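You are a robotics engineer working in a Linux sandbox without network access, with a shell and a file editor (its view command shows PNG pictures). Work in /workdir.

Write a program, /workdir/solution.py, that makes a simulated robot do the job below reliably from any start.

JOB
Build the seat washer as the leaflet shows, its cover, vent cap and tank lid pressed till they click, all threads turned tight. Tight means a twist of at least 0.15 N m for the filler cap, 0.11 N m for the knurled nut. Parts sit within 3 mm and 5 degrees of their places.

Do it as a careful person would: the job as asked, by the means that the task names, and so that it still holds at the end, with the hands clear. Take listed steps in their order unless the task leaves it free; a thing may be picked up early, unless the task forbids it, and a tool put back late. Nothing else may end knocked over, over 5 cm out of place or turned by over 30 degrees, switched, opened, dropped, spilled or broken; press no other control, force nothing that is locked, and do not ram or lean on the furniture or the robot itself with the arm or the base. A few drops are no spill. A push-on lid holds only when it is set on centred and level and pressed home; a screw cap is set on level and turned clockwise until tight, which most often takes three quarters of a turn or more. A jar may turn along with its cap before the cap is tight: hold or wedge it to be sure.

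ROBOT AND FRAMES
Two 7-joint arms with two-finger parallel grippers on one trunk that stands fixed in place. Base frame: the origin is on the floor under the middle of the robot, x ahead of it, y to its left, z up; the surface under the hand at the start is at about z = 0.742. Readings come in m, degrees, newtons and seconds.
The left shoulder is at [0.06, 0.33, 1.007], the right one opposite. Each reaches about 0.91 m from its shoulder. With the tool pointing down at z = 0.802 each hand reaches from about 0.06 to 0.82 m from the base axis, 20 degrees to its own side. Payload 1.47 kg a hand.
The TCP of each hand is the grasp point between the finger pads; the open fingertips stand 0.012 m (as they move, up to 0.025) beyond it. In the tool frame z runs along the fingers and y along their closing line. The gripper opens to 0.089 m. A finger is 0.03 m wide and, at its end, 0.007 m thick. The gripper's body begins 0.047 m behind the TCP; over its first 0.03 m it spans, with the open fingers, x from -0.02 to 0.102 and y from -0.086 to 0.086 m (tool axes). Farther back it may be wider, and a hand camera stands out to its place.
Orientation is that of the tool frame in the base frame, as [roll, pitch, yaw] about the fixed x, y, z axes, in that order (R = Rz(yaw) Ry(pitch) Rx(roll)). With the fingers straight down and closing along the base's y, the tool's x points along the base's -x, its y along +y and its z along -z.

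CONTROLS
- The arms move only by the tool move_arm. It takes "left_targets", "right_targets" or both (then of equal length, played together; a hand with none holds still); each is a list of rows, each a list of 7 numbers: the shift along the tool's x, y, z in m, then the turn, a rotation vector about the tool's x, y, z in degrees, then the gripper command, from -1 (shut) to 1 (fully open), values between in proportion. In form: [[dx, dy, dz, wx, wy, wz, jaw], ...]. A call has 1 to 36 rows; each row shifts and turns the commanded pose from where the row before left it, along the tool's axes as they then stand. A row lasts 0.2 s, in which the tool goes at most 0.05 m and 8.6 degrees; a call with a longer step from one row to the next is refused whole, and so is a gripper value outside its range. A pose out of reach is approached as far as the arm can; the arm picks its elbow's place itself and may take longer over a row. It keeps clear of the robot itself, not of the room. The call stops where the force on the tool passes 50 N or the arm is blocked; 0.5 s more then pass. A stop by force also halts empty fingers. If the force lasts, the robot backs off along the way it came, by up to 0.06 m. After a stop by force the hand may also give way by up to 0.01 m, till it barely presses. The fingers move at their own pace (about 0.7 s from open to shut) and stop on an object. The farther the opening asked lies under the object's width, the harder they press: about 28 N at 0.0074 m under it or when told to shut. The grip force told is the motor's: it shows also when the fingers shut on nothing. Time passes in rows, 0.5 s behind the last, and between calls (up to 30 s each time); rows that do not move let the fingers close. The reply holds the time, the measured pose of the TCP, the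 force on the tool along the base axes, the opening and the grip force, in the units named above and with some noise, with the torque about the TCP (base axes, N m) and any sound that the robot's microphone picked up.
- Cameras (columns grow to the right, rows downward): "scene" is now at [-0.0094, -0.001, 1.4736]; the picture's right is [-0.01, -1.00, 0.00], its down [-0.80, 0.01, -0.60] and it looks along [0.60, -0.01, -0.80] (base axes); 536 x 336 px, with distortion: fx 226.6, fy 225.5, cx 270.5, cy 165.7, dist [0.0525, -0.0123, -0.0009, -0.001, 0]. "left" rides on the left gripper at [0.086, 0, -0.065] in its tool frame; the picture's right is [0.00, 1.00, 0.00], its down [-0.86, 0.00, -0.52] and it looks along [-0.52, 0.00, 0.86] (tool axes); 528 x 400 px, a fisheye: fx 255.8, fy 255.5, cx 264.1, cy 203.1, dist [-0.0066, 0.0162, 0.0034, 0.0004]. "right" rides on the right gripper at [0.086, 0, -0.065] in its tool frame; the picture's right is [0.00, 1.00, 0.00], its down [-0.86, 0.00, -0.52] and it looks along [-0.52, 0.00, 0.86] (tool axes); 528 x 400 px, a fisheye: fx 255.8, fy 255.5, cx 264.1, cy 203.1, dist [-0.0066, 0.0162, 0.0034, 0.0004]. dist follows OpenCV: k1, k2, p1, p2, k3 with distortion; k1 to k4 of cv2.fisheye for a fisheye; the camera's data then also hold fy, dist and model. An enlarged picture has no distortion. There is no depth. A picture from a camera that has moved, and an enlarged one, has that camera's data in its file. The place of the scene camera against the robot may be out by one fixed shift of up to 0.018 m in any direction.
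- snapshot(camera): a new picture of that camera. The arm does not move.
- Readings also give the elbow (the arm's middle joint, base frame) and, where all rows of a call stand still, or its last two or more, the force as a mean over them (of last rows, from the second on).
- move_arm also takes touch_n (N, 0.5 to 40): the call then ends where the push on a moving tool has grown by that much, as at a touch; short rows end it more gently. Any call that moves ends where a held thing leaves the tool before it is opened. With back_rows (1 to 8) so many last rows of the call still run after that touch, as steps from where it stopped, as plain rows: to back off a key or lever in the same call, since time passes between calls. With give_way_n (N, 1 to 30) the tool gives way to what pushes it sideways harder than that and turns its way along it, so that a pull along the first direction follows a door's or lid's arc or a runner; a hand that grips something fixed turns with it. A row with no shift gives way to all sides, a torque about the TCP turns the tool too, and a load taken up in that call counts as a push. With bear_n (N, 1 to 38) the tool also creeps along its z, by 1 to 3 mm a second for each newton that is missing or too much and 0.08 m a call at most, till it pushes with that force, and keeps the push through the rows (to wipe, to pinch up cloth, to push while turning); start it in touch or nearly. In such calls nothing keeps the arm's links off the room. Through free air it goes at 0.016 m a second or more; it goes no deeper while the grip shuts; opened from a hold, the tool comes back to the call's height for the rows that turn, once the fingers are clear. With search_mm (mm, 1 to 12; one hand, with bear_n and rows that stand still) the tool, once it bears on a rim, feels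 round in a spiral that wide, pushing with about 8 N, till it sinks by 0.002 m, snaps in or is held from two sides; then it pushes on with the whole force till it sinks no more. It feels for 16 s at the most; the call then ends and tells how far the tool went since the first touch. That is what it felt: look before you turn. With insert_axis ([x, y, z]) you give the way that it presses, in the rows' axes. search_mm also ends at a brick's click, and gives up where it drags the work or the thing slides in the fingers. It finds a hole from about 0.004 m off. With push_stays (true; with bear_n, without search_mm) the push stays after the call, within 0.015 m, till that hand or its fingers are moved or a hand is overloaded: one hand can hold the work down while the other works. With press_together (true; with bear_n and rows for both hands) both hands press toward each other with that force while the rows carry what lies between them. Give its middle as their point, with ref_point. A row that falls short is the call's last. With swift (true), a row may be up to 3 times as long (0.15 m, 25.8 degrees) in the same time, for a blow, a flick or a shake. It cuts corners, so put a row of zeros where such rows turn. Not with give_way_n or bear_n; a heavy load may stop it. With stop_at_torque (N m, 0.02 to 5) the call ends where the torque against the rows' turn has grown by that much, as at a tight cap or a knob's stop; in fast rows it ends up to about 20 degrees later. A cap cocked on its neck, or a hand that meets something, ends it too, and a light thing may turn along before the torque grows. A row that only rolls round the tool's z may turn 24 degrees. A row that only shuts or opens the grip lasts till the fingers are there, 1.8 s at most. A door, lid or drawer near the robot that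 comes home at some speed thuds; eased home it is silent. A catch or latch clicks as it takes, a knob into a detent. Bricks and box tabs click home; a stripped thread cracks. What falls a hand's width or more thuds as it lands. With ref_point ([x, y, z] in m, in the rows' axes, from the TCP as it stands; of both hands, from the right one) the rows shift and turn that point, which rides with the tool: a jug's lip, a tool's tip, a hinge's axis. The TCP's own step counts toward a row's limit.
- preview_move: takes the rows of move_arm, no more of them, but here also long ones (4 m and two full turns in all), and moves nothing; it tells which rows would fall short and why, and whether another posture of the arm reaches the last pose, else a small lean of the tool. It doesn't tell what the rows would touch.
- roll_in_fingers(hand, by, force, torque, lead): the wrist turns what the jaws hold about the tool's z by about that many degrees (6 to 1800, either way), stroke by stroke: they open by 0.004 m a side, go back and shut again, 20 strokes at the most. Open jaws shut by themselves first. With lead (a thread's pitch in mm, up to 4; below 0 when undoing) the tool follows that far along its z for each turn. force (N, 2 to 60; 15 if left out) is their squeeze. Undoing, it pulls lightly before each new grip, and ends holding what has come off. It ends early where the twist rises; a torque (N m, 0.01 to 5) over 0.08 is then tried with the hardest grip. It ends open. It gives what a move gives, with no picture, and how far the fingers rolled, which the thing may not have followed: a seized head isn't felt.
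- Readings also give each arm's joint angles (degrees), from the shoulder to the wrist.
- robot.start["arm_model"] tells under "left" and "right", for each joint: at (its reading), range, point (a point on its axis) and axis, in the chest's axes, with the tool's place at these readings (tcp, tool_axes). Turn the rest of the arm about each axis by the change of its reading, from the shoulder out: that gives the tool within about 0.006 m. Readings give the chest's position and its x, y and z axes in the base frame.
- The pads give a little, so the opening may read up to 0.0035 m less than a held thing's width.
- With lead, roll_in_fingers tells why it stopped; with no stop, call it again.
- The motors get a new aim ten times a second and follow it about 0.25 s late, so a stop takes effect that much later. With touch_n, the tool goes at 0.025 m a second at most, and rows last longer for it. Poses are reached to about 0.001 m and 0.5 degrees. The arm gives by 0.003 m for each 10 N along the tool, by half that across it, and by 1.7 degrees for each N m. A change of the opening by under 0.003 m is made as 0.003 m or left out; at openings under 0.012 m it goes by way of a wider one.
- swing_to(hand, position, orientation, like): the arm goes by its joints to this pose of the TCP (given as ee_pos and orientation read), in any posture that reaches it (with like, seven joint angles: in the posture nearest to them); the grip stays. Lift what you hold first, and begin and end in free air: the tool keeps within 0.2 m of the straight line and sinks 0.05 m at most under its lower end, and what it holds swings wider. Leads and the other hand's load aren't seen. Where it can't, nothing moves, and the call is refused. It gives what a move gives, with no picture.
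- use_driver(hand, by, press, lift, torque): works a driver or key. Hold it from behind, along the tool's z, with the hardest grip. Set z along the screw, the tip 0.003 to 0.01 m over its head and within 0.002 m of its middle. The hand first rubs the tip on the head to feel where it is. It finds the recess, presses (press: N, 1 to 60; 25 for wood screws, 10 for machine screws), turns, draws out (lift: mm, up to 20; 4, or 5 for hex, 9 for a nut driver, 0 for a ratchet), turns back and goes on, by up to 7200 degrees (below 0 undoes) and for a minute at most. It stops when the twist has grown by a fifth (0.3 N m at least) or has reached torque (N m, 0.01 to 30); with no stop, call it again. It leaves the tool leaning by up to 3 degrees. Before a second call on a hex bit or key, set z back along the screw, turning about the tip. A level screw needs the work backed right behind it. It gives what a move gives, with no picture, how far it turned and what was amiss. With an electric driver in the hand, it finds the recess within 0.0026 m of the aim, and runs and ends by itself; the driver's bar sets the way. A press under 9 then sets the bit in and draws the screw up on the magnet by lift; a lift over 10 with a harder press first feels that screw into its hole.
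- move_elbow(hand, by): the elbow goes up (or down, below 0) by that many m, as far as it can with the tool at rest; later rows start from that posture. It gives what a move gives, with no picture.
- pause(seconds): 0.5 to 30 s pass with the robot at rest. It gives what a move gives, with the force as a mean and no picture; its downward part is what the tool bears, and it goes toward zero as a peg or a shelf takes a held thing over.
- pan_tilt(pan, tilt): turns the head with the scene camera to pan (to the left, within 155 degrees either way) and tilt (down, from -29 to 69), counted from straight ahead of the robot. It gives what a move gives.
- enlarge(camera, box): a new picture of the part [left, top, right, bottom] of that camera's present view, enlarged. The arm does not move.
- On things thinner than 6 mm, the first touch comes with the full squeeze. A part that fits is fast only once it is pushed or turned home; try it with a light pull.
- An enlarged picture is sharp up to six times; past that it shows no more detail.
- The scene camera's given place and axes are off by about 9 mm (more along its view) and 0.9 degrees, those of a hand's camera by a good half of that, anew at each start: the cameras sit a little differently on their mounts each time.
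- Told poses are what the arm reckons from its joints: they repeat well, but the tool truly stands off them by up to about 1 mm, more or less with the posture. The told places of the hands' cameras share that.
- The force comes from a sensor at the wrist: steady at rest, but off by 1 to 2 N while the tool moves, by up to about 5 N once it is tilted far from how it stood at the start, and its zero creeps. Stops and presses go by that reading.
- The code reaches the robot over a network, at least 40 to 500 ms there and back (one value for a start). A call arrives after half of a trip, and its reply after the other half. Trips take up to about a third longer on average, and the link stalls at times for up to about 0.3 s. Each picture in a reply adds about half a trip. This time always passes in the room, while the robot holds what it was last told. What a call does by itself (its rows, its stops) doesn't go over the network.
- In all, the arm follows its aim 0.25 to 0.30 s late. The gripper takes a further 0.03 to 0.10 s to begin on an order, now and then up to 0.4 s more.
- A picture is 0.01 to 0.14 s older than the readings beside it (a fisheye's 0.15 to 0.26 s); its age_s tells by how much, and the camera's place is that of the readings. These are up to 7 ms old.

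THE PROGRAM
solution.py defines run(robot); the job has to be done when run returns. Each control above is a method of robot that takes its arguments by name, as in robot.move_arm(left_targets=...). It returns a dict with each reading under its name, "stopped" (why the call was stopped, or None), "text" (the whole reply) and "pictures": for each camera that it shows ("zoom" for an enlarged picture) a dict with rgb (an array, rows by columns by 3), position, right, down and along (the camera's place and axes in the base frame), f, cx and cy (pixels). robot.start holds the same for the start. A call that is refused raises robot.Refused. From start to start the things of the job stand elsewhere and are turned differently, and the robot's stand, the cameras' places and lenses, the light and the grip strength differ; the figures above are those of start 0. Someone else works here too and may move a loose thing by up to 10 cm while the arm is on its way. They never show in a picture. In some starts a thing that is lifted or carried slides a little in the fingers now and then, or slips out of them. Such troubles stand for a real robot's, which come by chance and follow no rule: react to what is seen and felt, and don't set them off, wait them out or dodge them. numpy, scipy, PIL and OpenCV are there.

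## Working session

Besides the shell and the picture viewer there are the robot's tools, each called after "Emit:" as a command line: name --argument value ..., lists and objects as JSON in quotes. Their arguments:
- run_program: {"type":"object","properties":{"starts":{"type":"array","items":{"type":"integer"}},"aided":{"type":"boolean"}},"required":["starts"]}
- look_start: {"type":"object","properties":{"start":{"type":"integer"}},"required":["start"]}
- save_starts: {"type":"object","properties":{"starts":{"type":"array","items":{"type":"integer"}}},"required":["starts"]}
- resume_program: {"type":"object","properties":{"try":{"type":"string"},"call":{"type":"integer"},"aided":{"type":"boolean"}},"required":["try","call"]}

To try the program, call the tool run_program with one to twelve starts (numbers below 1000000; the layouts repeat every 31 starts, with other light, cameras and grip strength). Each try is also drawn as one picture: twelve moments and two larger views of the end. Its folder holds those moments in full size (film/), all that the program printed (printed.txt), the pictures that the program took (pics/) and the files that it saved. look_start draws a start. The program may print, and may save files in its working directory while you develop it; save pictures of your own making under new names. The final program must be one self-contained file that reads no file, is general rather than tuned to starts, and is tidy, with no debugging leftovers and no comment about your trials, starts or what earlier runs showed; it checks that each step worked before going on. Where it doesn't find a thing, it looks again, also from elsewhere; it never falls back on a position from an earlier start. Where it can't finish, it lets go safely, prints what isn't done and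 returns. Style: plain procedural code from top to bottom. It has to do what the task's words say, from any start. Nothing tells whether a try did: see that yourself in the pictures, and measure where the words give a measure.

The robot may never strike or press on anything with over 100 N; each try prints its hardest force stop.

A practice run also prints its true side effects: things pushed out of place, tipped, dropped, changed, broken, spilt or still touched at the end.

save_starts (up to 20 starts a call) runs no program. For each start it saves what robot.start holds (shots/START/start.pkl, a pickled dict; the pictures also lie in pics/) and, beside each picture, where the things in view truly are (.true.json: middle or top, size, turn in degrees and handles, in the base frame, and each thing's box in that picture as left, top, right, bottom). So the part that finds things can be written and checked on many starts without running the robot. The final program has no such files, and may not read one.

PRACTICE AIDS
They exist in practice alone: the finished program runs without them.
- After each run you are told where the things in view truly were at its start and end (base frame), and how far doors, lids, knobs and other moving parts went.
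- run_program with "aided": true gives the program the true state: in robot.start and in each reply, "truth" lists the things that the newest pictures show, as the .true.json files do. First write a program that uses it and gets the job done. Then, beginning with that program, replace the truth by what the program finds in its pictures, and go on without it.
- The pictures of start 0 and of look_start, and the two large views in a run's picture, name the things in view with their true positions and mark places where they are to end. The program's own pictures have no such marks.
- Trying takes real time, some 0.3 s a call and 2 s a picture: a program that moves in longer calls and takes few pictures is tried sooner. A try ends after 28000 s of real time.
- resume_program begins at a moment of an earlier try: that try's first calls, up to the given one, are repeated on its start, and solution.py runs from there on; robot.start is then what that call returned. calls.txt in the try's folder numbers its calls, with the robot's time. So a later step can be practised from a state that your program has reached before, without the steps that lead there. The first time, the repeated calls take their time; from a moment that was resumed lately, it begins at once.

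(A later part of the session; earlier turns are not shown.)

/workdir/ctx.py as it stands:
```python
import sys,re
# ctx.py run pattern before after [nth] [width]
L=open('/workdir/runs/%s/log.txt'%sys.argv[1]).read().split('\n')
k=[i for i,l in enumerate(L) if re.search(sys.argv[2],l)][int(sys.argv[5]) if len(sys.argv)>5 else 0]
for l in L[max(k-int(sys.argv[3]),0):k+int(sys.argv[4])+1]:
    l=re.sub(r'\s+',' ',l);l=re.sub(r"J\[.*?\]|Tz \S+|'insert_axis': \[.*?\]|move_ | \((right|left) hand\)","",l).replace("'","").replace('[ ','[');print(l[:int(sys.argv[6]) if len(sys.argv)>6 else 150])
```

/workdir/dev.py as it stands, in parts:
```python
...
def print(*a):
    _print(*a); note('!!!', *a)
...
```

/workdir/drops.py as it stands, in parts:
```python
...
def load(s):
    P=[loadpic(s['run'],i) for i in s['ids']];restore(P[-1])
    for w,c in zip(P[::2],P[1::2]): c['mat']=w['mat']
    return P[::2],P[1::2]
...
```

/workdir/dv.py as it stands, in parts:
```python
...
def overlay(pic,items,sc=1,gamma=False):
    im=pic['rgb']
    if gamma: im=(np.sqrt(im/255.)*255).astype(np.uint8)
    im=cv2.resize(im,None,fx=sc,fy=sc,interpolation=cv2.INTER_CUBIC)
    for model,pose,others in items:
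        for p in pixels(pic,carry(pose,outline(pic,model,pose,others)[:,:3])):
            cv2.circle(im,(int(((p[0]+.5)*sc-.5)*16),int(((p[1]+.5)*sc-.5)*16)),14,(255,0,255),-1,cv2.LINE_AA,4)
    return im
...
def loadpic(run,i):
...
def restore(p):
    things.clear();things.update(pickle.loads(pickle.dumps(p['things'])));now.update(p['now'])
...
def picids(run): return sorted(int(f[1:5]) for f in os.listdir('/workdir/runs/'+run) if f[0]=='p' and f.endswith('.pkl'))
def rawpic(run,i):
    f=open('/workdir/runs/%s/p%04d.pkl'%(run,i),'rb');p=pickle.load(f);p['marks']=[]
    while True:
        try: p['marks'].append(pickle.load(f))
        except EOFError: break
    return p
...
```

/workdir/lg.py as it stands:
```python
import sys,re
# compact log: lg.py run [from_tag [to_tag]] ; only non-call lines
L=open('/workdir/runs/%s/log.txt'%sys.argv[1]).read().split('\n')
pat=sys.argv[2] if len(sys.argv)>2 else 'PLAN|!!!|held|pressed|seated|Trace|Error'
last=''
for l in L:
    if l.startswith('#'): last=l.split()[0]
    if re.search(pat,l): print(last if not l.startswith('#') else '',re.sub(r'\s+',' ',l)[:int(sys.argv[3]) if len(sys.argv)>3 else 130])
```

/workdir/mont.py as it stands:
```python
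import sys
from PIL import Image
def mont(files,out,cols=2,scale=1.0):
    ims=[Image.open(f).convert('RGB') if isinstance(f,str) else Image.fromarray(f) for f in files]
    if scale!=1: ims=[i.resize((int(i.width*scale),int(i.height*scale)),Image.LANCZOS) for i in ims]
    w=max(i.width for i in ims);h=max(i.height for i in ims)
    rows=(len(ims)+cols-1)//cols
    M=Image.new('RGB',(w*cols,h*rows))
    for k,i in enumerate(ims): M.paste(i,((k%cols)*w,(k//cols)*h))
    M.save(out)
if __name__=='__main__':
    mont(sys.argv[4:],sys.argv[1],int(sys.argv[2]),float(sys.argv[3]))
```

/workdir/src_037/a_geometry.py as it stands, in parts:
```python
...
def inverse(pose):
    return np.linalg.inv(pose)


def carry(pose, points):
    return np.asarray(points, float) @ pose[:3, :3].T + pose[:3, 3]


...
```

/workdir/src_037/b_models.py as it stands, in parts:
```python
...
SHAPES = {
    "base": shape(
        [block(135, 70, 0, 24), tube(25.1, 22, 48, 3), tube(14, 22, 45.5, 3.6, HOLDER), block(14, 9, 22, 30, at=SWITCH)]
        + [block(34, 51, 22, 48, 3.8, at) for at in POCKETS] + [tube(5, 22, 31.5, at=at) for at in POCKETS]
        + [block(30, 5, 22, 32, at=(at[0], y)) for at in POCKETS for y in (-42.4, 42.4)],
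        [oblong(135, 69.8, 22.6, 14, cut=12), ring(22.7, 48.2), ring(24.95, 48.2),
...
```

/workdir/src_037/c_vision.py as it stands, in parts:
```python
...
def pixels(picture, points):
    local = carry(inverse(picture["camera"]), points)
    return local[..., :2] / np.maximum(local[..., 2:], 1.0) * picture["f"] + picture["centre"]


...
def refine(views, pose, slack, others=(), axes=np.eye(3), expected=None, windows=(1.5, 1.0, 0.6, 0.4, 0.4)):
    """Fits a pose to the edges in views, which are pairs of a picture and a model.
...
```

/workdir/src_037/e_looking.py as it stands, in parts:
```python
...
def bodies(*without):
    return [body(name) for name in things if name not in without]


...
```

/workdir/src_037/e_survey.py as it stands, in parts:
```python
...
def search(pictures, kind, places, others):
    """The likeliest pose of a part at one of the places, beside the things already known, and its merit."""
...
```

View /workdir/v.png

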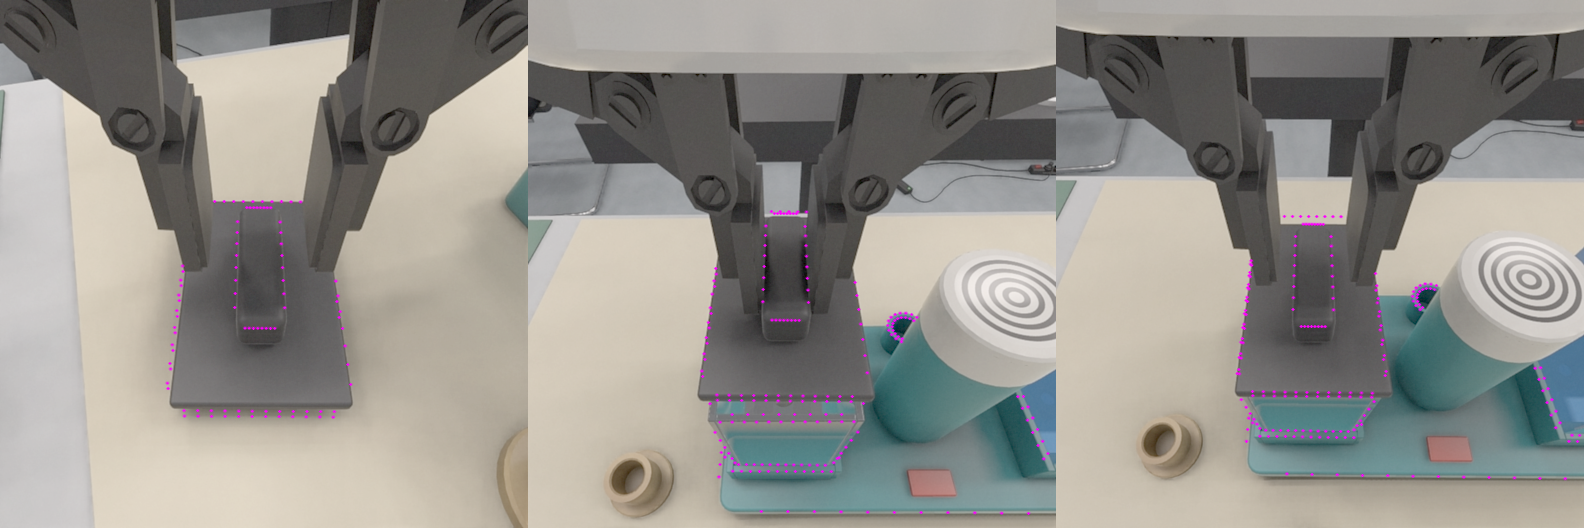

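```bash
cd /workdir && cat > t36.py <<'E'
import glob,re,sys
for d in sorted(glob.glob('runs/03[457]_start*')):
    L=open(d+'/log.txt').read().split('\n')
    k=[i for i,l in enumerate(L) if l.startswith('=== checkpoint '+sys.argv[1])]
    if not k: continue
    out=[];cnt=0
    for l in L[k[0]+1:]:
        if l.startswith('==='): break
        if l.startswith('#') and ('bear_n' in l or 'snap' in l or "'touch_n': 4" in l):
            m=re.search(r"\[([\d.]+), (-?[\d.]+), ([\d.]+)\] F \[(.*?)\]",l)
            b=re.search(r"'bear_n': (\d+)",l)
            out.append('%s z%s F(%s)%s'%(b.group(1)+'N' if b else 't',m.group(3),m.group(4).replace(' ',''),' SNAP' if 'snap' in l else ''))
    print(d[5:],' | '.join(out[:6]))
E
python3 t36.py lid
```

```text
034_start1 10N z903.7 F(-4.9,-1.6,10.1) | t z917.8 F(-0.2,-0.7,0.5) | 22N z916.4 F(-7.2,-2.7,22.3) SNAP
034_start2 10N z905.0 F(-5.1,-0.3,10.1) | t z918.6 F(-1.6,-0.9,3.5) SNAP | 22N z918.2 F(-8.5,-0.5,22.4)
034_start4 10N z904.3 F(-5.2,-2.1,9.6) | t z918.2 F(0.1,-0.3,0.5) | 22N z916.8 F(-8.1,-3.2,22.7) SNAP
034_start5 
034_start7 10N z903.6 F(-1.8,-0.5,9.7) | t z917.3 F(0.4,0.2,2.4) | 22N z915.4 F(-7.1,-0.3,21.5) SNAP
034_start8 10N z903.5 F(-0.7,0.0,9.3) | t z903.8 F(0.8,0.5,0.1) SNAP | t z918.2 F(0.7,0.4,0.8) | 22N z917.6 F(-7.6,-0.9,22.9)
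034_start9 10N z910.3 F(-1.8,-0.9,10.0) | 10N z910.2 F(-1.2,3.4,7.7) | 10N z910.2 F(-1.0,-1.0,9.4) | t z924.2 F(-0.6,0.0,0.4) | 22N z921.8 F(-0.8,-0.4,19.7) | 30N z921.5 F(-3.0,-1.8,30.2)
035_start10 10N z905.1 F(-4.8,-1.3,9.4) | t z918.2 F(0.1,-0.1,1.0) | 22N z916.6 F(-8.9,-2.3,22.0) SNAP
035_start13 10N z903.8 F(-5.1,-1.0,9.5) | t z918.3 F(-0.6,-0.1,0.9) | 22N z916.3 F(-9.5,-0.6,21.4) SNAP
035_start14 10N z904.4 F(-3.6,-2.7,8.9) SNAP | t z917.8 F(0.1,0.4,1.5) | 22N z917.4 F(-7.2,-3.3,22.5)
035_start31 10N z903.7 F(-4.6,-1.5,9.7) | t z917.7 F(0.4,-0.4,1.3) | 22N z916.1 F(-5.9,-1.4,22.0) SNAP
035_start32 10N z904.8 F(-4.6,-1.3,9.6) | t z918.3 F(0.1,-0.2,0.4) | 22N z916.9 F(-6.3,-1.8,22.7) SNAP
035_start36 10N z905.5 F(-3.3,-0.5,9.8) | t z921.8 F(-0.2,0.3,1.2) SNAP | 22N z921.9 F(-6.2,-1.7,21.7)
035_start39 10N z908.4 F(-0.5,-0.2,8.1) | 10N z905.4 F(-5.1,-1.3,9.2) | t z918.0 F(-0.3,-0.5,0.4) | 22N z916.7 F(-10.1,-1.6,22.4) SNAP
037_start11 10N z912.1 F(-6.9,-1.8,9.0) | t z918.3 F(-1.2,0.4,-1.0) | 22N z917.2 F(-10.7,-5.1,22.5) SNAP
037_start12 10N z904.6 F(-6.8,-2.2,10.2) | t z918.3 F(-2.1,0.9,0.8) | 22N z916.4 F(-9.3,-4.3,21.7) SNAP
037_start15 10N z903.6 F(-5.4,-1.4,9.6) | t z918.3 F(-0.3,-0.3,0.1) SNAP | 22N z917.9 F(-6.1,-1.1,21.7)
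037_start31 10N z903.7 F(-4.8,-1.1,9.7) | t z917.9 F(-0.2,0.2,0.7) SNAP | 22N z917.3 F(-8.9,-2.2,23.0)
037_start32 10N z904.9 F(-4.8,-1.9,10.2) | t z918.5 F(0.1,-0.9,0.7) SNAP | 22N z918.3 F(-6.9,-3.6,22.2)
037_start33 10N z903.7 F(-4.4,-1.3,9.8) | t z918.6 F(0.4,-0.5,0.6) | 22N z917.0 F(-8.8,-2.5,22.2) SNAP
037_start34 10N z904.3 F(-5.6,-1.3,9.2) | t z918.1 F(-1.0,-0.5,0.6) | 22N z916.6 F(-10.2,-1.5,22.7) SNAP
037_start35 10N z909.7 F(-1.6,-1.4,9.5) | t z921.2 F(0.0,-0.2,0.9) | 22N z920.8 F(-4.9,-2.0,22.3) | 30N z920.8 F(-5.7,-3.1,29.4) | 38N z920.9 F(-7.1,-4.3,38.6) | t z918.8 F(1.0,0.0,0.9) SNAP
037_start37 10N z903.8 F(-4.3,-2.1,9.8) | t z919.6 F(-0.9,-0.4,1.4) | 22N z918.3 F(-9.1,-4.6,22.4) SNAP
037_start38 10N z903.9 F(-5.4,-1.3,9.9) | t z918.5 F(-0.4,-0.3,1.0) | 22N z916.9 F(-10.2,-2.0,21.7) SNAP
```

```bash
cd /workdir && cat > t37.py <<'E'
import pickle,sys,glob
for f in sorted(glob.glob('runs/%s/p0*.pkl'%sys.argv[1])):
    i=int(f[-8:-4])
    if int(sys.argv[2])<=i<=int(sys.argv[3]):
        p=pickle.load(open(f,'rb'))
        print(i,[(t['name'],t['centre'],t['tilt'],t['yaw']) for t in p['truth'] if any(n in t['name'] for n in sys.argv[4].split(','))])
E
python3 t37.py 037_start35 500 640 'lid,waste,float'; python3 t37.py 037_start33 500 640 'lid,waste,float'; cat runs/037_start35/printed.txt | tail -20; ls runs/037_start35 | grep -v '^p0\|^state'
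```

```text
504 [('waste tank', [0.645, -0.134, 0.823], 0, -90.0), ('float', [0.646, -0.134, 0.85], 0, -67.0), ('tank lid', [0.599, -0.304, 0.756], 0, -107.0)]
508 [('waste tank', [0.645, -0.134, 0.823], 0, -90.0), ('float', [0.646, -0.134, 0.85], 0, -67.0), ('tank lid', [0.599, -0.304, 0.756], 0, -107.0)]
511 [('waste tank', [0.645, -0.134, 0.823], 0, -90.0), ('float', [0.646, -0.134, 0.85], 0, -67.0), ('tank lid', [0.599, -0.304, 0.756], 0, -107.0)]
517 [('waste tank', [0.645, -0.134, 0.823], 0, -90.0), ('float', [0.646, -0.134, 0.85], 0, -67.0), ('tank lid', [0.643, -0.134, 0.891], 1, -90.0)]
523 [('waste tank', [0.646, -0.133, 0.823], 0, -90.0), ('float', [0.646, -0.133, 0.85], 0, -67.0), ('tank lid', [0.649, -0.133, 0.882], 4, -90.0)]
526 [('waste tank', [0.646, -0.133, 0.823], 0, -90.0), ('float', [0.646, -0.133, 0.85], 0, -67.0), ('tank lid', [0.649, -0.133, 0.882], 4, -90.0)]
537 [('waste tank', [0.645, -0.133, 0.823], 0, -90.0), ('float', [0.645, -0.133, 0.85], 0, -67.0), ('tank lid', [0.644, -0.133, 0.88], 0, -90.0)]
540 [('waste tank', [0.645, -0.133, 0.823], 0, -90.0), ('float', [0.645, -0.133, 0.85], 0, -67.0), ('tank lid', [0.644, -0.133, 0.88], 0, -90.0)]
546 [('waste tank', [0.644, -0.135, 0.838], 0, -91.0), ('float', [0.644, -0.135, 0.865], 0, -68.0), ('tank lid', [0.643, -0.135, 0.895], 0, -91.0)]
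552 [('waste tank', [0.645, -0.134, 0.823], 0, -91.0), ('float', [0.645, -0.134, 0.85], 0, -67.0), ('tank lid', [0.645, -0.133, 0.88], 0, -90.0)]
555 [('waste tank', [0.645, -0.134, 0.823], 0, -91.0), ('float', [0.645, -0.134, 0.85], 0, -67.0), ('tank lid', [0.645, -0.133, 0.88], 0, -90.0)]
566 [('waste tank', [0.645, -0.134, 0.823], 0, -90.0), ('float', [0.645, -0.134, 0.85], 0, -67.0), ('tank lid', [0.645, -0.134, 0.88], 0, -90.0)]
569 [('waste tank', [0.645, -0.134, 0.823], 0, -90.0), ('float', [0.645, -0.134, 0.85], 0, -67.0), ('tank lid', [0.645, -0.134, 0.88], 0, -90.0)]
575 [('waste tank', [0.643, -0.135, 0.838], 1, -91.0), ('float', [0.643, -0.135, 0.865], 1, -68.0), ('tank lid', [0.643, -0.135, 0.894], 1, -91.0)]
581 [('waste tank', [0.645, -0.134, 0.823], 0, -91.0), ('float', [0.645, -0.134, 0.85], 0, -68.0), ('tank lid', [0.645, -0.134, 0.88], 0, -91.0)]
584 [('waste tank', [0.645, -0.134, 0.823], 0, -91.0), ('float', [0.645, -0.134, 0.85], 0, -68.0), ('tank lid', [0.645, -0.134, 0.88], 0, -91.0)]
595 [('waste tank', [0.645, -0.134, 0.823], 0, -90.0), ('float', [0.645, -0.134, 0.85], 0, -67.0), ('tank lid', [0.645, -0.134, 0.88], 0, -90.0)]
598 [('waste tank', [0.645, -0.134, 0.823], 0, -90.0), ('float', [0.645, -0.134, 0.85], 0, -67.0), ('tank lid', [0.645, -0.134, 0.88], 0, -90.0)]
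604 [('waste tank', [0.645, -0.135, 0.839], 1, -90.0), ('float', [0.645, -0.135, 0.866], 1, -67.0), ('tank lid', [0.645, -0.135, 0.895], 1, -90.0)]
610 [('waste tank', [0.646, -0.134, 0.823], 0, -91.0), ('float', [0.646, -0.134, 0.85], 0, -68.0), ('tank lid', [0.645, -0.134, 0.88], 0, -91.0)]
613 [('waste tank', [0.646, -0.134, 0.823], 0, -91.0), ('float', [0.646, -0.134, 0.85], 0, -68.0), ('tank lid', [0.645, -0.134, 0.88], 0, -91.0)]
624 [('waste tank', [0.646, -0.134, 0.823], 0, -90.0), ('float', [0.646, -0.134, 0.85], 0, -67.0), ('tank lid', [0.645, -0.134, 0.88], 0, -90.0)]
627 [('waste tank', [0.646, -0.134, 0.823], 0, -90.0), ('float', [0.646, -0.134, 0.85], 0, -67.0), ('tank lid', [0.645, -0.134, 0.88], 0, -90.0)]
633 [('waste tank', [0.646, -0.135, 0.837], 0, -90.0), ('float', [0.645, -0.135, 0.864], 0, -67.0), ('tank lid', [0.645, -0.135, 0.894], 0, -90.0)]
639 [('waste tank', [0.646, -0.134, 0.823], 0, -91.0), ('float', [0.646, -0.134, 0.85], 0, -68.0), ('tank lid', [0.646, -0.134, 0.88], 0, -90.0)]
504 [('waste tank', [0.646, -0.184, 0.823], 0, 90.0), ('float', [0.646, -0.184, 0.85], 0, -52.0), ('tank lid', [0.646, -0.184, 0.878], 0, -90.0)]
507 [('waste tank', [0.646, -0.184, 0.823], 0, 90.0), ('float', [0.646, -0.184, 0.85], 0, -52.0), ('tank lid', [0.646, -0.184, 0.878], 0, -90.0)]
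513 [('waste tank', [0.646, -0.184, 0.823], 0, 90.0), ('float', [0.646, -0.184, 0.85], 0, -52.0), ('tank lid', [0.646, -0.184, 0.878], 0, -90.0)]
520 [('waste tank', [0.646, -0.183, 0.823], 0, 90.0), ('float', [0.646, -0.184, 0.85], 0, -52.0), ('tank lid', [0.646, -0.183, 0.878], 0, -90.0)]
vent: it isn't where it was
lid: it doesn't click
lid: it doesn't click
lid: it doesn't click
lid: it doesn't click
lid: it doesn't click
lid: it doesn't click
lid: it doesn't click
Giving up: the lid can't be fitted.
Not done: lid, nozzle
calls.txt
film
film.png
log.txt
pics
printed.txt
solution.py
```

```bash
cd /workdir && grep -h "snap" runs/03[457]_start*/log.txt | wc -l; python3 - <<'E'
import glob,collections,re
C=collections.Counter()
for d in sorted(glob.glob('/workdir/runs/03[457]_start*')):
    st=None
    for l in open(d+'/log.txt'):
        if l.startswith('=== checkpoint'): st=' '.join(l.split()[2:-2])
        m=re.search(r"'heard': '(.*?)'",l)
        if m: C[st,m.group(1)]+=1
print(C)
E
cat dv.py; python3 lg.py 037_start33 'lid' 150 | head -20
```

```text
72
Counter({('cover', 'snap'): 25, ('vent', 'snap'): 24, ('lid', 'snap'): 22, ('lid', 'thud'): 2, ('foam', 'thud'): 2, ('nut', 'thud'): 1, ('first seal', 'thud'): 1, ('foam', 'pop'): 1, ('vent', 'snap, snap'): 1, ('waste', 'thud'): 1})
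import glob,pickle,sys,time
for f in sorted(glob.glob('/workdir/src/[a-y]_*.py')): exec(compile(open(f).read(),f,'exec'))
from mont import mont
np.set_printoptions(precision=2,suppress=True,linewidth=170)
def oldpic(p,mount=None):
    T=np.eye(4);T[:3,3]=p['tool'][0]*1000;T[:3,:3]=p['tool'][1]
    return develop(dict(rgb=p['rgb'],f=p['f'],centre=np.array([p['cx'],p['cy']]),tool=T,camera=T@(CAMERA_MOUNT if mount is None else mount),gap=p.get('gap',.0888)*1000))
def oldmount(c):
    return CAMERA_MOUNT@shift(*c[:3]*1000)@turn(np.degrees(c[3:]))
def overlay(pic,items,sc=1,gamma=False):
    im=pic['rgb']
    if gamma: im=(np.sqrt(im/255.)*255).astype(np.uint8)
    im=cv2.resize(im,None,fx=sc,fy=sc,interpolation=cv2.INTER_CUBIC)
    for model,pose,others in items:
        for p in pixels(pic,carry(pose,outline(pic,model,pose,others)[:,:3])):
            cv2.circle(im,(int(((p[0]+.5)*sc-.5)*16),int(((p[1]+.5)*sc-.5)*16)),14,(255,0,255),-1,cv2.LINE_AA,4)
    return im
def pstr(T): return '%s tilt %.1f yaw %.1f'%(T[:3,3].round(2),angle_between(T[:3,2],Z),bearing(T[:3,0]))
def fitparams(make,g,pics,poses,slack=(5,5,1.0,.3,.3,10),prior=0.3):
    """fit named dimensions of a model (edges only) over pictures"""
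    from scipy.optimize import least_squares
    K=list(g);x0=np.array([g[k] for k in K],float);x=x0.copy();P0=list(poses);poses=list(poses);n=len(pics)
    for w in(2,1.5,1.0,.7,.5,.5):
        m=make(dict(zip(K,x)));M=[]
        for i,p in enumerate(pics):
            eye=p['camera'][:3,3];E=m['edges'];W=carry(poses[i],E[:,:3])
            ok=in_frame(p,pixels(p,W))&unhidden(W,eye,m,poses[i],-.35)&unhidden(W,eye,hand_shape(p['gap']),p['tool'],-.1)
            at,nr=edge_normals(p,poses[i],E);d,s=nearest_edges(p,at,nr,max(1.5,w*pixels_per_mm(p,poses[i][:3,3])));M.append((at+nr*d[:,None],nr,ok&(s>2)))
        def mk(i,d): return shift(*d[:3])@turn(d[3:],P0[i][:3,3])@P0[i]
        def res(v):
            E=make(dict(zip(K,v)))['edges'];D=v[len(K):].reshape(n,6)
            return np.concatenate([((pixels(p,carry(mk(i,D[i]),E[:,:3]))-M[i][0])*M[i][1]).sum(1)*M[i][2] for i,p in enumerate(pics)]+[(v[:len(K)]-x0)*prior,(D/slack).ravel()*2])
        D=np.zeros(n*6) if w==2 else v[len(K):]
        v=least_squares(res,np.r_[x,D],loss='soft_l1',f_scale=.6,max_nfev=12).x;x=v[:len(K)];poses=[mk(i,v[len(K):].reshape(n,6)[i]) for i in range(n)]
    return dict(zip(K,x.round(2).tolist())),poses
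def loadpic(run,i):
    f=open('/workdir/runs/%s/p%04d.pkl'%(run,i),'rb');p=pickle.load(f);p['rgb']=cv2.imdecode(p['png'],1);p['marks']=[]
    if int(run[:3])<30: p['camera']=p['tool']@FINGER_OFFSET@inverse(p['tool'])@p['camera']
    while True:
        try: p['marks'].append(pickle.load(f))
        except EOFError: break
    if p.get('mat') is None:
        try: p['mat']=mat_colour(p)
        except Exception: pass
    return develop(p)
def restore(p):
    things.clear();things.update(pickle.loads(pickle.dumps(p['things'])));now.update(p['now'])
def showpics(run,ids,out='v.png',cols=3,sc=1,dots=True,gamma=True):
    ims=[]
    for i in ids:
        p=loadpic(run,i);restore(p)
        for n,T in p['marks']: things[n]['pose']=T
        ims.append(overlay(p,[(*body(n),bodies(n)) for n in dict(p['marks'])] if dots else [],1,gamma)[::-1,::-1])
    mont(ims,out,cols,sc)
import json
TRUE = {"washer base": "base", "clean tank": "clean", "strainer": "strainer", "waste tank": "waste", "float": "float", "motor boot": "boot", "motor": "motor", "impeller": "impeller",
        "foam filter": "foam", "brush nozzle": "nozzle", "filler cap": "cap", "tank lid": "lid", "knurled nut": "nut", "motor cover": "cover", "tank seal": "seal", "vent cap": "vent"}
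def truth(s):
    d={}
    for c in ('scene','left','right'):
        t=json.load(open(f'/workdir/shots/{s}/pics/000_{c}.true.json'))
        for x in [v for v in t.values() if isinstance(v,list)][0] if isinstance(t,dict) else t: d[(x['name'],tuple(x['centre']))]=x
    return list(d.values())
def scene(s):
    things.clear()
    for t in truth(s):
        k=TRUE[t["name"]];n=k
        if k=="seal": n="second seal" if "first seal" in things else "first seal"
        T=shift(t["centre"][0]*1000,t["centre"][1]*1000,742)@turn(Z*t["yaw"])
        if t.get('tilt',0)>45: T=raised(T,29)@turn(Y*90)@shift(z=-52)
        things[n]={"kind":k,"pose":T,"fitted":False}
    P=np.array([t["pose"][:2,3] for t in things.values()]);now["area"]=(P.min(0)-30,P.max(0)+30);now['floor']=742
import os
def surveypics(run):
    ids=sorted(int(f[1:5]) for f in os.listdir('/workdir/runs/'+run) if f[0]=='p' and f.endswith('.pkl'))
    P=[loadpic(run,i) for i in ids[4:10]];T={}
    for p in P:
        for t in p['truth']:
            if t['name'] in TRUE: T[(t['name'],tuple(t['centre']))]=t
    return P,list(T.values())
DEBUG=False
def note(*a): print(*a)
def _mark2(*a): pass
def dstr(a,b): return 'd%s r%s'%((b-a)[:3,3].round(2),turn_of(b@inverse(a)).round(2))
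def picids(run): return sorted(int(f[1:5]) for f in os.listdir('/workdir/runs/'+run) if f[0]=='p' and f.endswith('.pkl'))
def rawpic(run,i):
    f=open('/workdir/runs/%s/p%04d.pkl'%(run,i),'rb');p=pickle.load(f);p['marks']=[]
    while True:
        try: p['marks'].append(pickle.load(f))
        except EOFError: break
    return p
def tr(p,kind,near=None):
    c=[t for t in p['truth'] if TRUE.get(t['name'])==kind]
    return min(c,key=lambda t:0 if near is None else np.linalg.norm(np.array(t['centre'])*1000-near)) if c else None
#28  search lid 6 0.73 [ 549.91 -291.67 742. ] tilt 0.0 yaw 121.6
#473 === checkpoint lid call 473
#474 PLAN lid final 9 right pinch 16.3 tilt 0 from [ 550. -292. 742.] roll 27 to [ 646. -183. 865.] roll -14
#480  sight lid 0.8 d[-0.24 -0.91 -0.8 ] r[ 0.08 0.04 -0.2 ] [ 549.67 -292.58 741.2 ] tilt 0.1 yaw 121.4
#480  true-minus-mine lid [1.3 0.6 1.4] true [0.551, -0.292, 0.756] tilt 0 yaw -58.0
#486  held lid 0.87 d[-0.03 -0.02 -0.46] r[ 0.16 -0.02 0.11]
#486  true-minus-mine lid [ 1.3 -0.4 0.8] true [0.647, -0.184, 0.895] tilt 0 yaw -90.0
#489  pressed lid ['d[-0.15 0.05 -0.97] r[ 0.02 -0.15 -0.12]']
#492  sight lid 0.76 d[ 0.69 0.04 -1.68] r[0.41 0.73 0.12] [ 645.83 -182.95 865.65] tilt 0.8 yaw 89.6
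#492  askew lid 0 [ 645.83 -182.95 865.65] tilt 0.8 yaw 89.6
#492  seated lid 0.76 d[ 1.38 0.74 -0.68] r[0.41 0.73 0.12]
#492  true-minus-mine lid [ 0. -1. 1.] true [0.646, -0.184, 0.88] tilt 0 yaw -90.0
#495  sight lid 0.77 d[ 0.49 0.06 -1.31] r[-0.7 -1.1 0.2] [ 645.56 -183.07 865.97] tilt 1.0 yaw 89.9
#495  askew lid 0 [ 645.56 -183.07 865.97] tilt 1.0 yaw 89.9
#495  seated lid 0.77 d[ 1.2 0.76 -0.31] r[-0.7 -1.1 0.2]
#495  true-minus-mine lid [ 0.6 -1.1 0.6] true [0.646, -0.184, 0.88] tilt 0 yaw -90.0
```

```bash
cd /workdir && grep -l "'pop'" runs/03[457]_start*/log.txt; grep -l "snap, snap" runs/03[457]_start*/log.txt; r=$(grep -l "'pop'" runs/03[457]_start*/log.txt | cut -d/ -f2); python3 ctx.py $r "PLAN foam" 0 110 0 170 | grep -v 'picture\|swing\|askew\|washer'
```

```text
runs/037_start34/log.txt
runs/037_start34/log.txt
PLAN foam final 18 right pinch 43.6 tilt 8 from [542. -273. 742.] roll -39 to [723. -151. 864.] roll -6
#313 631s R 3 [541.6, -273.0, 992.2] F [-0.7, 0.1, -0.2]  g 57.3 0.0 
#315 633s R 5 [541.4, -273.0, 872.3] F [-0.5, 0.3, -0.4]  g 57.3 0.2 
#316 637s R 19 {touch_n: 5} [541.6, -272.4, 789.3] F [-0.2, 0.0, -0.1]  g 57.3 0.0  
 sight foam 0.99 d[0.97 -1.17 0.76] r[0.17 0.2 -0.01] [542.51 -274. 742.76] tilt 0.3 yaw 0.1
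 true-minus-mine foam [-0.5 0. -0.8] true [0.542, -0.274, 0.751] tilt 0 yaw -167.0
#318 639s R 6 {touch_n: 5} [542.4, -273.4, 776.5] F [-0.2, 0.3, -0.2]  g 57.3 0.1 
#319 641s R 5 [542.4, -273.4, 777.0] F [-0.7, 0.2, 1.1]  g 35.5 5.2 
#320 643s R 4 [541.8, -273.7, 806.0] F [-0.5, 0.0, -0.5]  g 35.5 4.6 
#321 645s R 10 [721.6, -150.3, 933.4] F [-0.5, 0.1, -0.1]  g 35.5 4.8  
#322 647s R 7 {touch_n: 5} [721.8, -150.5, 913.1] F [-0.6, 0.1, 0.0]  g 35.5 4.6 
 sight cover 0.69 d[0.56 0.17 -0.02] r[0.34 -0.54 -0. ] [722.43 -150.55 765.68] tilt 0.6 yaw 84.5
 held foam 0.92 d[0.28 0.09 -0.05] r[0.35 0.48 -2.25]
 true-minus-mine foam [-0.6 0.5 -1. ] true [0.722, -0.15, 0.887] tilt 1 yaw -133.0
#324 649s R 3 [720.1, -151.1, 904.7] F [-0.7, 0.1, 0.1]  g 35.5 4.9 
#325 651s R 9 {touch_n: 2.5} [721.7, -151.0, 900.5] F [2.6, 0.3, 0.6]  g 35.5 4.8  stopped in row 7: TOUCH 
#326 652s R 3 [720.6, -151.1, 905.6] F [-0.4, 0.1, -0.2]  g 35.5 4.6 
#327 655s R 9 {touch_n: 2.5} [721.8, -150.8, 900.0] F [0.3, 0.1, 0.5]  g 35.5 4.3  stopped in row 9: TOUCH 
#328 656s R 3 [718.9, -152.0, 906.3] F [-0.6, 0.2, -0.4]  g 35.5 5.1 
#329 658s R 9 {touch_n: 2.5} [720.1, -151.7, 900.8] F [-0.1, 0.2, 0.5]  g 35.5 4.1  stopped in row 8: TOUCH 
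#330 659s R 3 [720.8, -152.8, 905.9] F [-0.7, 0.2, -0.1]  g 35.5 4.1 
#331 661s R 9 {touch_n: 2.5} [721.2, -152.9, 900.8] F [-0.4, 0.4, 0.6]  g 35.5 4.6  stopped in row 7: TOUCH 
#332 663s R 3 [720.4, -149.5, 905.8] F [-0.6, 0.3, -0.1]  g 35.5 4.6 
#333 665s R 9 {touch_n: 2.5} [720.6, -149.5, 900.7] F [-0.5, 0.0, 0.3]  g 35.5 4.6  stopped in row 8: TOUCH 
#334 666s R 3 [723.2, -151.2, 905.2] F [-0.3, 0.1, -0.5]  g 35.5 4.4 
#335 668s R 9 {touch_n: 2.5} [723.1, -151.1, 900.3] F [-0.6, 0.0, 0.0]  g 35.2 4.2  stopped in row 8: TOUCH 
#336 669s R 3 [718.2, -151.4, 905.4] F [-0.6, 0.3, -0.2]  g 35.5 4.4 
#337 672s R 9 {touch_n: 2.5} [719.0, -151.6, 900.9] F [0.1, 0.3, 0.6]  g 35.5 4.0  stopped in row 9: TOUCH 
 eased foam None
#338 673s R 3 {touch_n: 3} [719.2, -151.4, 900.7] F [-0.4, 0.5, 0.2]  g 35.2 4.5 stopped in row 3: TOUCH 
#339 675s R 8 {bear_n: 4, } [719.9, -151.0, 900.3] F [-0.4, 0.0, 3.1]  g 35.5 4.5 
 pressed foam [d[-0.77 0.14 4.47] r[-0.31 -0.27 -0. ]]
#340 692s R 8 {bear_n: 4, , search_mm: 3} [717.9, -151.4, 897.8] F [0.4, -0.1, 4.2]  g 35.5 4.6 {the right tool went since the first touch: [-0.002, -0.0003, -0.0025], he
 pressed foam [d[-2.73 -0.18 1.97] r[-0.18 -0.35 -0. ]]
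#341 693s R 3 [717.7, -151.5, 898.1] F [-0.5, 0.2, -0.3]  g 52.0 0.1 
#342 695s R 5 [716.5, -150.1, 918.1] F [-0.2, 0.2, -0.3]  g 52.0 0.1 
 sight cover 0 d[0. 0. 0.] r[0. -0. -0.] [721.63 -150.46 765.82] tilt 0.1 yaw 84.5
 sight foam 0.54 d[0.25 0.36 -0.72] r[1.94 3. -0. ] [722.72 -150.19 861.1 ] tilt 3.7 yaw 41.6
 seated foam 0.9 d[-0.51 -0.54 6.2 ] r[-1.34 13.63 -0.09]
#344 699s R 12 [719.5, -156.6, 988.2] F [-0.6, 0.0, 0.1]  g 52.0 0.1  
#346 702s R 12 [716.5, -150.7, 917.7] F [-0.4, 0.1, 0.0]  g 52.0 0.0  
 sight cover 0.68 d[0.32 0.02 0.08] r[-0.17 0.03 0. ] [721.65 -151.51 765.71] tilt 0.3 yaw 84.4
 sight foam 0.71 d[-1.35 -1.02 3.85] r[-2.83 2.99 0. ] [721.32 -152.96 865.55] tilt 4.4 yaw 42.3
 seated foam 0.84 d[0.76 -3.54 9.45] r[-22.91 2.43 0.24]
!!! foam: it doesnt sit right
#347 705s R 5 [716.3, -150.7, 992.2] F [-0.2, 0.3, 0.2]  g 52.0 0.0 
PLAN foam final 21 right pinch 43.6 tilt 8 from [723. -151. 870.] roll -5 to [722. -151. 862.] roll -6
#349 708s R 3 [723.8, -151.5, 992.6] F [-0.3, 0.0, 0.1]  g 58.0 0.0 
 search lid 1 0.33 [638.41 -373.85 742. ] tilt 0.0 yaw 14.8
#351 710s R 4 [723.3, -151.7, 936.7] F [-0.6, 0.3, -0.4]  g 58.0 0.1 
#352 712s R 5 {touch_n: 5} [723.5, -151.4, 926.8] F [-0.4, 0.3, -0.1]  g 58.0 0.2 
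 sight foam 0 d[0. 0. 0.] r[-0. 0. 0.] [722.74 -154.79 871.16] tilt 23.2 yaw 40.1
 true-minus-mine foam [-1.6 0. -2.3] true [0.722, -0.151, 0.875] tilt 9 yaw -136.0
#354 714s R 8 {touch_n: 5} [723.6, -150.9, 903.5] F [-0.6, -0.1, 0.0]  g 58.0 0.1 
#355 716s R 5 [723.6, -150.9, 903.6] F [-0.5, -0.1, 0.4]  g 35.5 4.9 
#356 718s R 5 [722.9, -151.2, 933.9] F [-0.3, 0.1, -0.1]  g 35.5 5.0 
#357 720s R 6 [714.9, -152.3, 933.9] F [-0.6, 0.6, 0.4]  g 35.5 4.6 
#358 722s R 7 {touch_n: 5} [714.8, -152.2, 911.8] F [-0.6, 0.4, 0.0]  g 35.5 4.9 
 sight cover 0.75 d[0.22 -0.23 -0.03] r[-0.2 -0.09 0. ] [721.92 -150.75 765.5 ] tilt 0.1 yaw 84.4
 held foam 0.78 d[-1.6 0.13 2.18] r[0.01 -12.65 0.21]
 true-minus-mine foam [-1.7 0.1 -0.5] true [0.721, -0.151, 0.883] tilt 9 yaw -144.0
#360 724s R 4 [707.3, -153.0, 905.8] F [-0.6, 0.7, 0.6]  g 35.5 4.9 
#361 726s R 9 {touch_n: 2.5} [708.0, -152.8, 902.6] F [-0.6, 0.6, 1.6]  g 35.5 5.2  stopped in row 8: TOUCH 
#362 727s R 3 [708.6, -153.2, 905.8] F [-0.5, 0.8, 0.4]  g 35.5 4.5 
#363 730s R 9 {touch_n: 2.5} [708.3, -152.7, 900.0] F [-0.4, 0.5, 1.4]  g 35.5 4.8  stopped in row 9: TOUCH 
#364 731s R 3 [707.1, -152.8, 906.5] F [-0.4, 0.6, 0.7]  g 35.5 4.3 
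#365 733s R 9 {touch_n: 2.5} [707.4, -153.2, 900.1] F [-0.4, 1.0, 1.7]  g 35.5 4.9  stopped in row 9: TOUCH 
#366 734s R 3 [707.9, -154.4, 906.8] F [-0.7, 0.7, 0.9]  g 35.5 4.6 
#367 737s R 9 {touch_n: 2.5} [708.6, -154.0, 900.0] F [-0.3, 1.1, 2.1]  g 35.5 4.9  stopped in row 9: TOUCH 
#368 738s R 3 [707.4, -151.7, 906.4] F [-0.6, 0.8, 0.9]  g 35.5 5.0 
#369 741s R 9 {touch_n: 2.5} [708.4, -150.8, 899.6] F [-0.5, 1.2, 3.1]  g 35.5 5.1  
 eased foam d[-0.27 1.48 0. ] r[-0. 0. 0.]
#370 742s R 2 {touch_n: 3} [708.2, -150.6, 899.5] F [-0.7, 1.3, 2.8]  g 35.5 5.0 stopped in row 2: TOUCH 
#371 744s R 7 {bear_n: 4, } [708.5, -151.1, 899.4] F [-0.3, 1.5, 4.0]  g 35.5 5.0 
 pressed foam [d[0.71 1.89 3.25] r[0.4 -0.47 0. ]]
#372 745s R 3 [708.0, -151.4, 898.2] F [-0.7, 0.7, 0.6]  g 52.0 0.1 
#373 747s R 5 [707.6, -151.6, 921.9] F [-0.6, 0.7, 0.4]  g 52.0 0.1 
 sight cover 0 d[0. 0. 0.] r[0. -0. 0.] [721.47 -150.63 765.19] tilt 0.1 yaw 84.5
 sight foam 1.0 d[0.36 0.23 4.03] r[0.36 1.12 -0. ] [721.83 -150.5 865.22] tilt 1.2 yaw 40.1
 seated foam 1.0 d[0.36 0.23 4.03] r[0.36 1.12 -0. ]
#375 750s R 12 [714.4, -163.0, 991.8] F [-0.7, 0.7, 0.3]  g 52.0 0.1  
#377 754s R 12 [706.9, -151.1, 921.7] F [-0.9, 0.8, 0.6]  g 52.0 0.0  
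 sight cover 0 d[0. 0. 0.] r[0. 0. -0.] [721.05 -151.18 765.35] tilt 0.1 yaw 84.5
 sight foam 1.0 d[0.23 0.43 5.13] r[1.2 0.99 0. ] [721.51 -150.03 866.48] tilt 1.6 yaw 40.1
 seated foam 1.0 d[0.23 1.13 5.13] r[1.2 0.99 0. ]
!!! foam: it doesnt sit right
#378 756s R 5 [705.9, -151.1, 992.1] F [-0.7, 0.7, 0.0]  g 52.0 0.0 
PLAN foam final 22 right pinch 43.6 tilt 8 from [722. -150. 866.] roll 10 to [721. -151. 861.] roll -6
#380 759s R 3 [722.3, -150.5, 991.6] F [0.2, 0.2, -0.4]  g 58.0 0.1 
```

```bash
cd /workdir && cat > t38.py <<'E'
import glob,re,sys
for d in sorted(glob.glob('runs/03[457]_start*')):
    L=open(d+'/log.txt').read().split('\n')
    k=[i for i,l in enumerate(L) if l.startswith('=== checkpoint '+sys.argv[1])]
    if not k: continue
    out=[];n=0
    for l in L[k[0]+1:]:
        if l.startswith('==='): break
        if l.startswith('PLAN'): out.append('P'+l.split('tilt ')[1].split()[0])
        if "'touch_n': 2.5" in l or "'touch_n': 3" in l or 'bear_n' in l:
            m=re.search(r"\[([\d.]+), (-?[\d.]+), ([\d.]+)\] F \[(.*?)\].*? g ([\d.]+)",l)
            out.append(('s' if 'search' in l else 'b' if 'bear' in l else 'e' if '2.5}' in l else 't')+m.group(3)[1:])
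            g=m.group(5)
        if 'pressed' in l: out.append('h'+re.search(r"d\[(.*?)\]",l).group(1).split()[-1]+' g'+g)
        if 'seated' in l: out.append('['+re.sub(r'\s+',' ',l.split('seated '+sys.argv[1])[1].split(' r[')[0])+']')
        if '!!!' in l: out.append('!!')
    print(d[5:],' '.join(out)[:260])
E
python3 t38.py foam
```

```text
034_start1 P8 t97.7 b95.2 h-1.19 g39.6 [ 0.85 d[-0.52 1.38 0.84]]
034_start2 P0 t96.9 b94.6 h0.02 g39.5 [ 0.73 d[1.35 0.86 1.67]]
034_start4 P0 t99.1 b94.3 h-2.1 g39.9 [ 0.81 d[0.78 0.47 1.29]]
034_start5 P0 t97.5 b93.7 h-1.12 g39.5 [ 0.87 d[1.21 0.37 1.35]]
034_start7 P8 !! P8 t99.7 b95.3 h-1.29 g39.6 [ 0.76 d[0.4 0.45 1.66]]
034_start8 P0 t94.7 b94.4 h-0.58 g40.0 [ 0.78 d[0.99 0.28 1.46]]
034_start9 P8 !! P8 t95.9 b95.7 h-0.97 g39.6 [ 0.82 d[-0.25 0.01 1.07]]
035_start10 P0 e97.9 t96.4 b96.0 h0.77 g35.9 [ 0.93 d[1.08 0.82 1.69]]
035_start13 P0 e98.1 t96.9 b96.8 h1.22 g35.2 [ 0.93 d[0.86 0.18 1.47]]
035_start14 P16 e98.9 t98.5 b98.3 h1.13 g35.6 [ 0.89 d[0.76 0.62 1.76]]
035_start31 P0 e97.9 t96.1 b96.0 h0.48 g35.7 [ 0.96 d[0.79 0.48 1.48]]
035_start32 P8 e99.8 t98.7 b98.6 h-0.04 g36.1 [ 0.97 d[-0.34 0.82 1.06]]
035_start36 P0 e97.7 t96.8 b96.7 h0.83 g35.2 [ 0.94 d[1.12 0.67 2.63]]
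035_start39 P0 e96.0 t95.5 b95.4 h1.14 g36.0 [ 0.9 d[1.4 0.57 1.89]]
037_start11 P8 !! P8 e01.4 e98.9 t97.8 b97.7 h1.24 g35.7 [ 0.9 d[1.86 1.31 2.44]]
037_start12 P0 !! P0 e96.6 t95.7 b95.6 h1.28 g34.7 [ 0.92 d[1.02 0.59 1.51]]
037_start15 P0 e98.4 t97.9 b97.9 h0.9 g35.3 [ 0.9 d[ 1.05 -0.71 1.61]]
037_start31 P0 e00.2 e98.9 e00.1 e00.2 e99.6 e99.5 e00.1 t99.6 b99.1 h3.92 g35.3 [ 0.85 d[-1.98 -1.16 5.6 ]] [ 0.78 d[ 0.79 -1.44 10.1 ]] !! P0 e99.2 t97.9 b97.7 h1.89 g35.3 [ 0.94 d[0.32 0.98 1.68]]
037_start32 P8 e99.8 t98.6 b98.5 h0.08 g36.1 [ 0.96 d[-0.47 1.09 1.05]]
037_start33 P0 e97.0 t96.5 b96.4 h1.22 g35.6 [ 0.93 d[1.2 0.47 1.68]]
037_start34 P8 e00.5 e00.0 e00.8 e00.8 e00.7 e00.3 e00.9 t00.7 b00.3 h4.47 g35.5 s97.8 h1.97 g35.5 [ 0.9 d[-0.51 -0.54 6.2 ]] [ 0.84 d[ 0.76 -3.54 9.45]] !! P8 e02.6 e00.0 e00.1 e00.0 e99.6 t99.5 b99.4 h3.25 g35.5 [ 1.0 d[0.36 0.23 4.03]] [ 1.0 d[0.23 1.13 5.13]] !! P8 e9
037_start35 P0 e00.2 e97.5 t96.1 b96.1 h1.21 g35.7 [ 0.91 d[1.59 0.9 1.71]]
037_start37 P0 e98.1 t96.1 b96.1 h0.34 g36.0 [ 0.9 d[ 1.28 -0.55 1.24]]
037_start38 P8 e01.9 e00.3 e01.2 e01.2 e01.2 e99.5 t98.7 b96.9 h0.82 g35.9 [ 0.89 d[1.97 0.78 1.77]]
037_start40 P8 e97.7 t97.0 b96.9 h0.66 g35.6 [ 0.9 d[ 0.23 -0.79 1.46]]
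```

```bash
cd /workdir && cat > t39.py <<'E'
exec(open('dv.py').read())
ims=[]
for run in ['034_start1','034_start8','037_start34','037_start31','037_start38','037_start33']:
    for i in picids(run):
        p=rawpic(run,i)
        if p['now'].get('held') and p['now']['held'][1]=='foam' and 'foam' in dict(p['marks']):
            p=loadpic(run,i);restore(p);T=dict(p['marks'])['foam']
            # fit with free scale along tool x
            res=[]
            for sx in (1,1.01,1.02,1.03,1.04,1.06,1.08):
                sq=np.diag([sx,p['gap']/43.6,1,1]);ex=p['tool']@sq@inverse(p['tool'])@T
                r=refine([(p,SHAPES['foam'])],ex,(2,.3,.3,.5,.5,1),bodies('foam'),p['tool'][:3,:3],ex)
                res.append(round(r[1],2))
            print(run,i,round(p['gap'],1),res)
            sq=np.diag([1,p['gap']/43.6,1,1]);ex=p['tool']@sq@inverse(p['tool'])@T
            im=overlay(p,[(SHAPES['foam'],ex,bodies('foam'))],2,True);c=pixels(p,carry(T,Z*9))*2
            ims.append(im[int(c[1])-200:int(c[1])+260,int(c[0])-230:int(c[0])+230][::-1,::-1].copy());break
mont(ims,'v.png',3,1)
E
python3 t39.py
```

```text
034_start1 297 39.6 [np.float64(0.93), np.float64(0.93), np.float64(0.91), np.float64(0.85), np.float64(0.84), np.float64(0.83), np.float64(0.82)]
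034_start8 299 40.0 [np.float64(0.9), np.float64(0.89), np.float64(0.89), np.float64(0.89), np.float64(0.89), np.float64(0.78), np.float64(0.78)]
037_start34 323 35.5 [np.float64(0.9), np.float64(0.91), np.float64(0.86), np.float64(0.84), np.float64(0.84), np.float64(0.8), np.float64(0.64)]
037_start31 268 35.3 [np.float64(0.89), np.float64(0.89), np.float64(0.85), np.float64(0.89), np.float64(0.79), np.float64(0.79), np.float64(0.68)]
037_start38 269 35.5 [np.float64(0.94), np.float64(0.92), np.float64(0.89), np.float64(0.85), np.float64(0.85), np.float64(0.84), np.float64(0.67)]
037_start33 284 35.6 [np.float64(0.95), np.float64(0.95), np.float64(0.94), np.float64(0.85), np.float64(0.85), np.float64(0.83), np.float64(0.76)]
```

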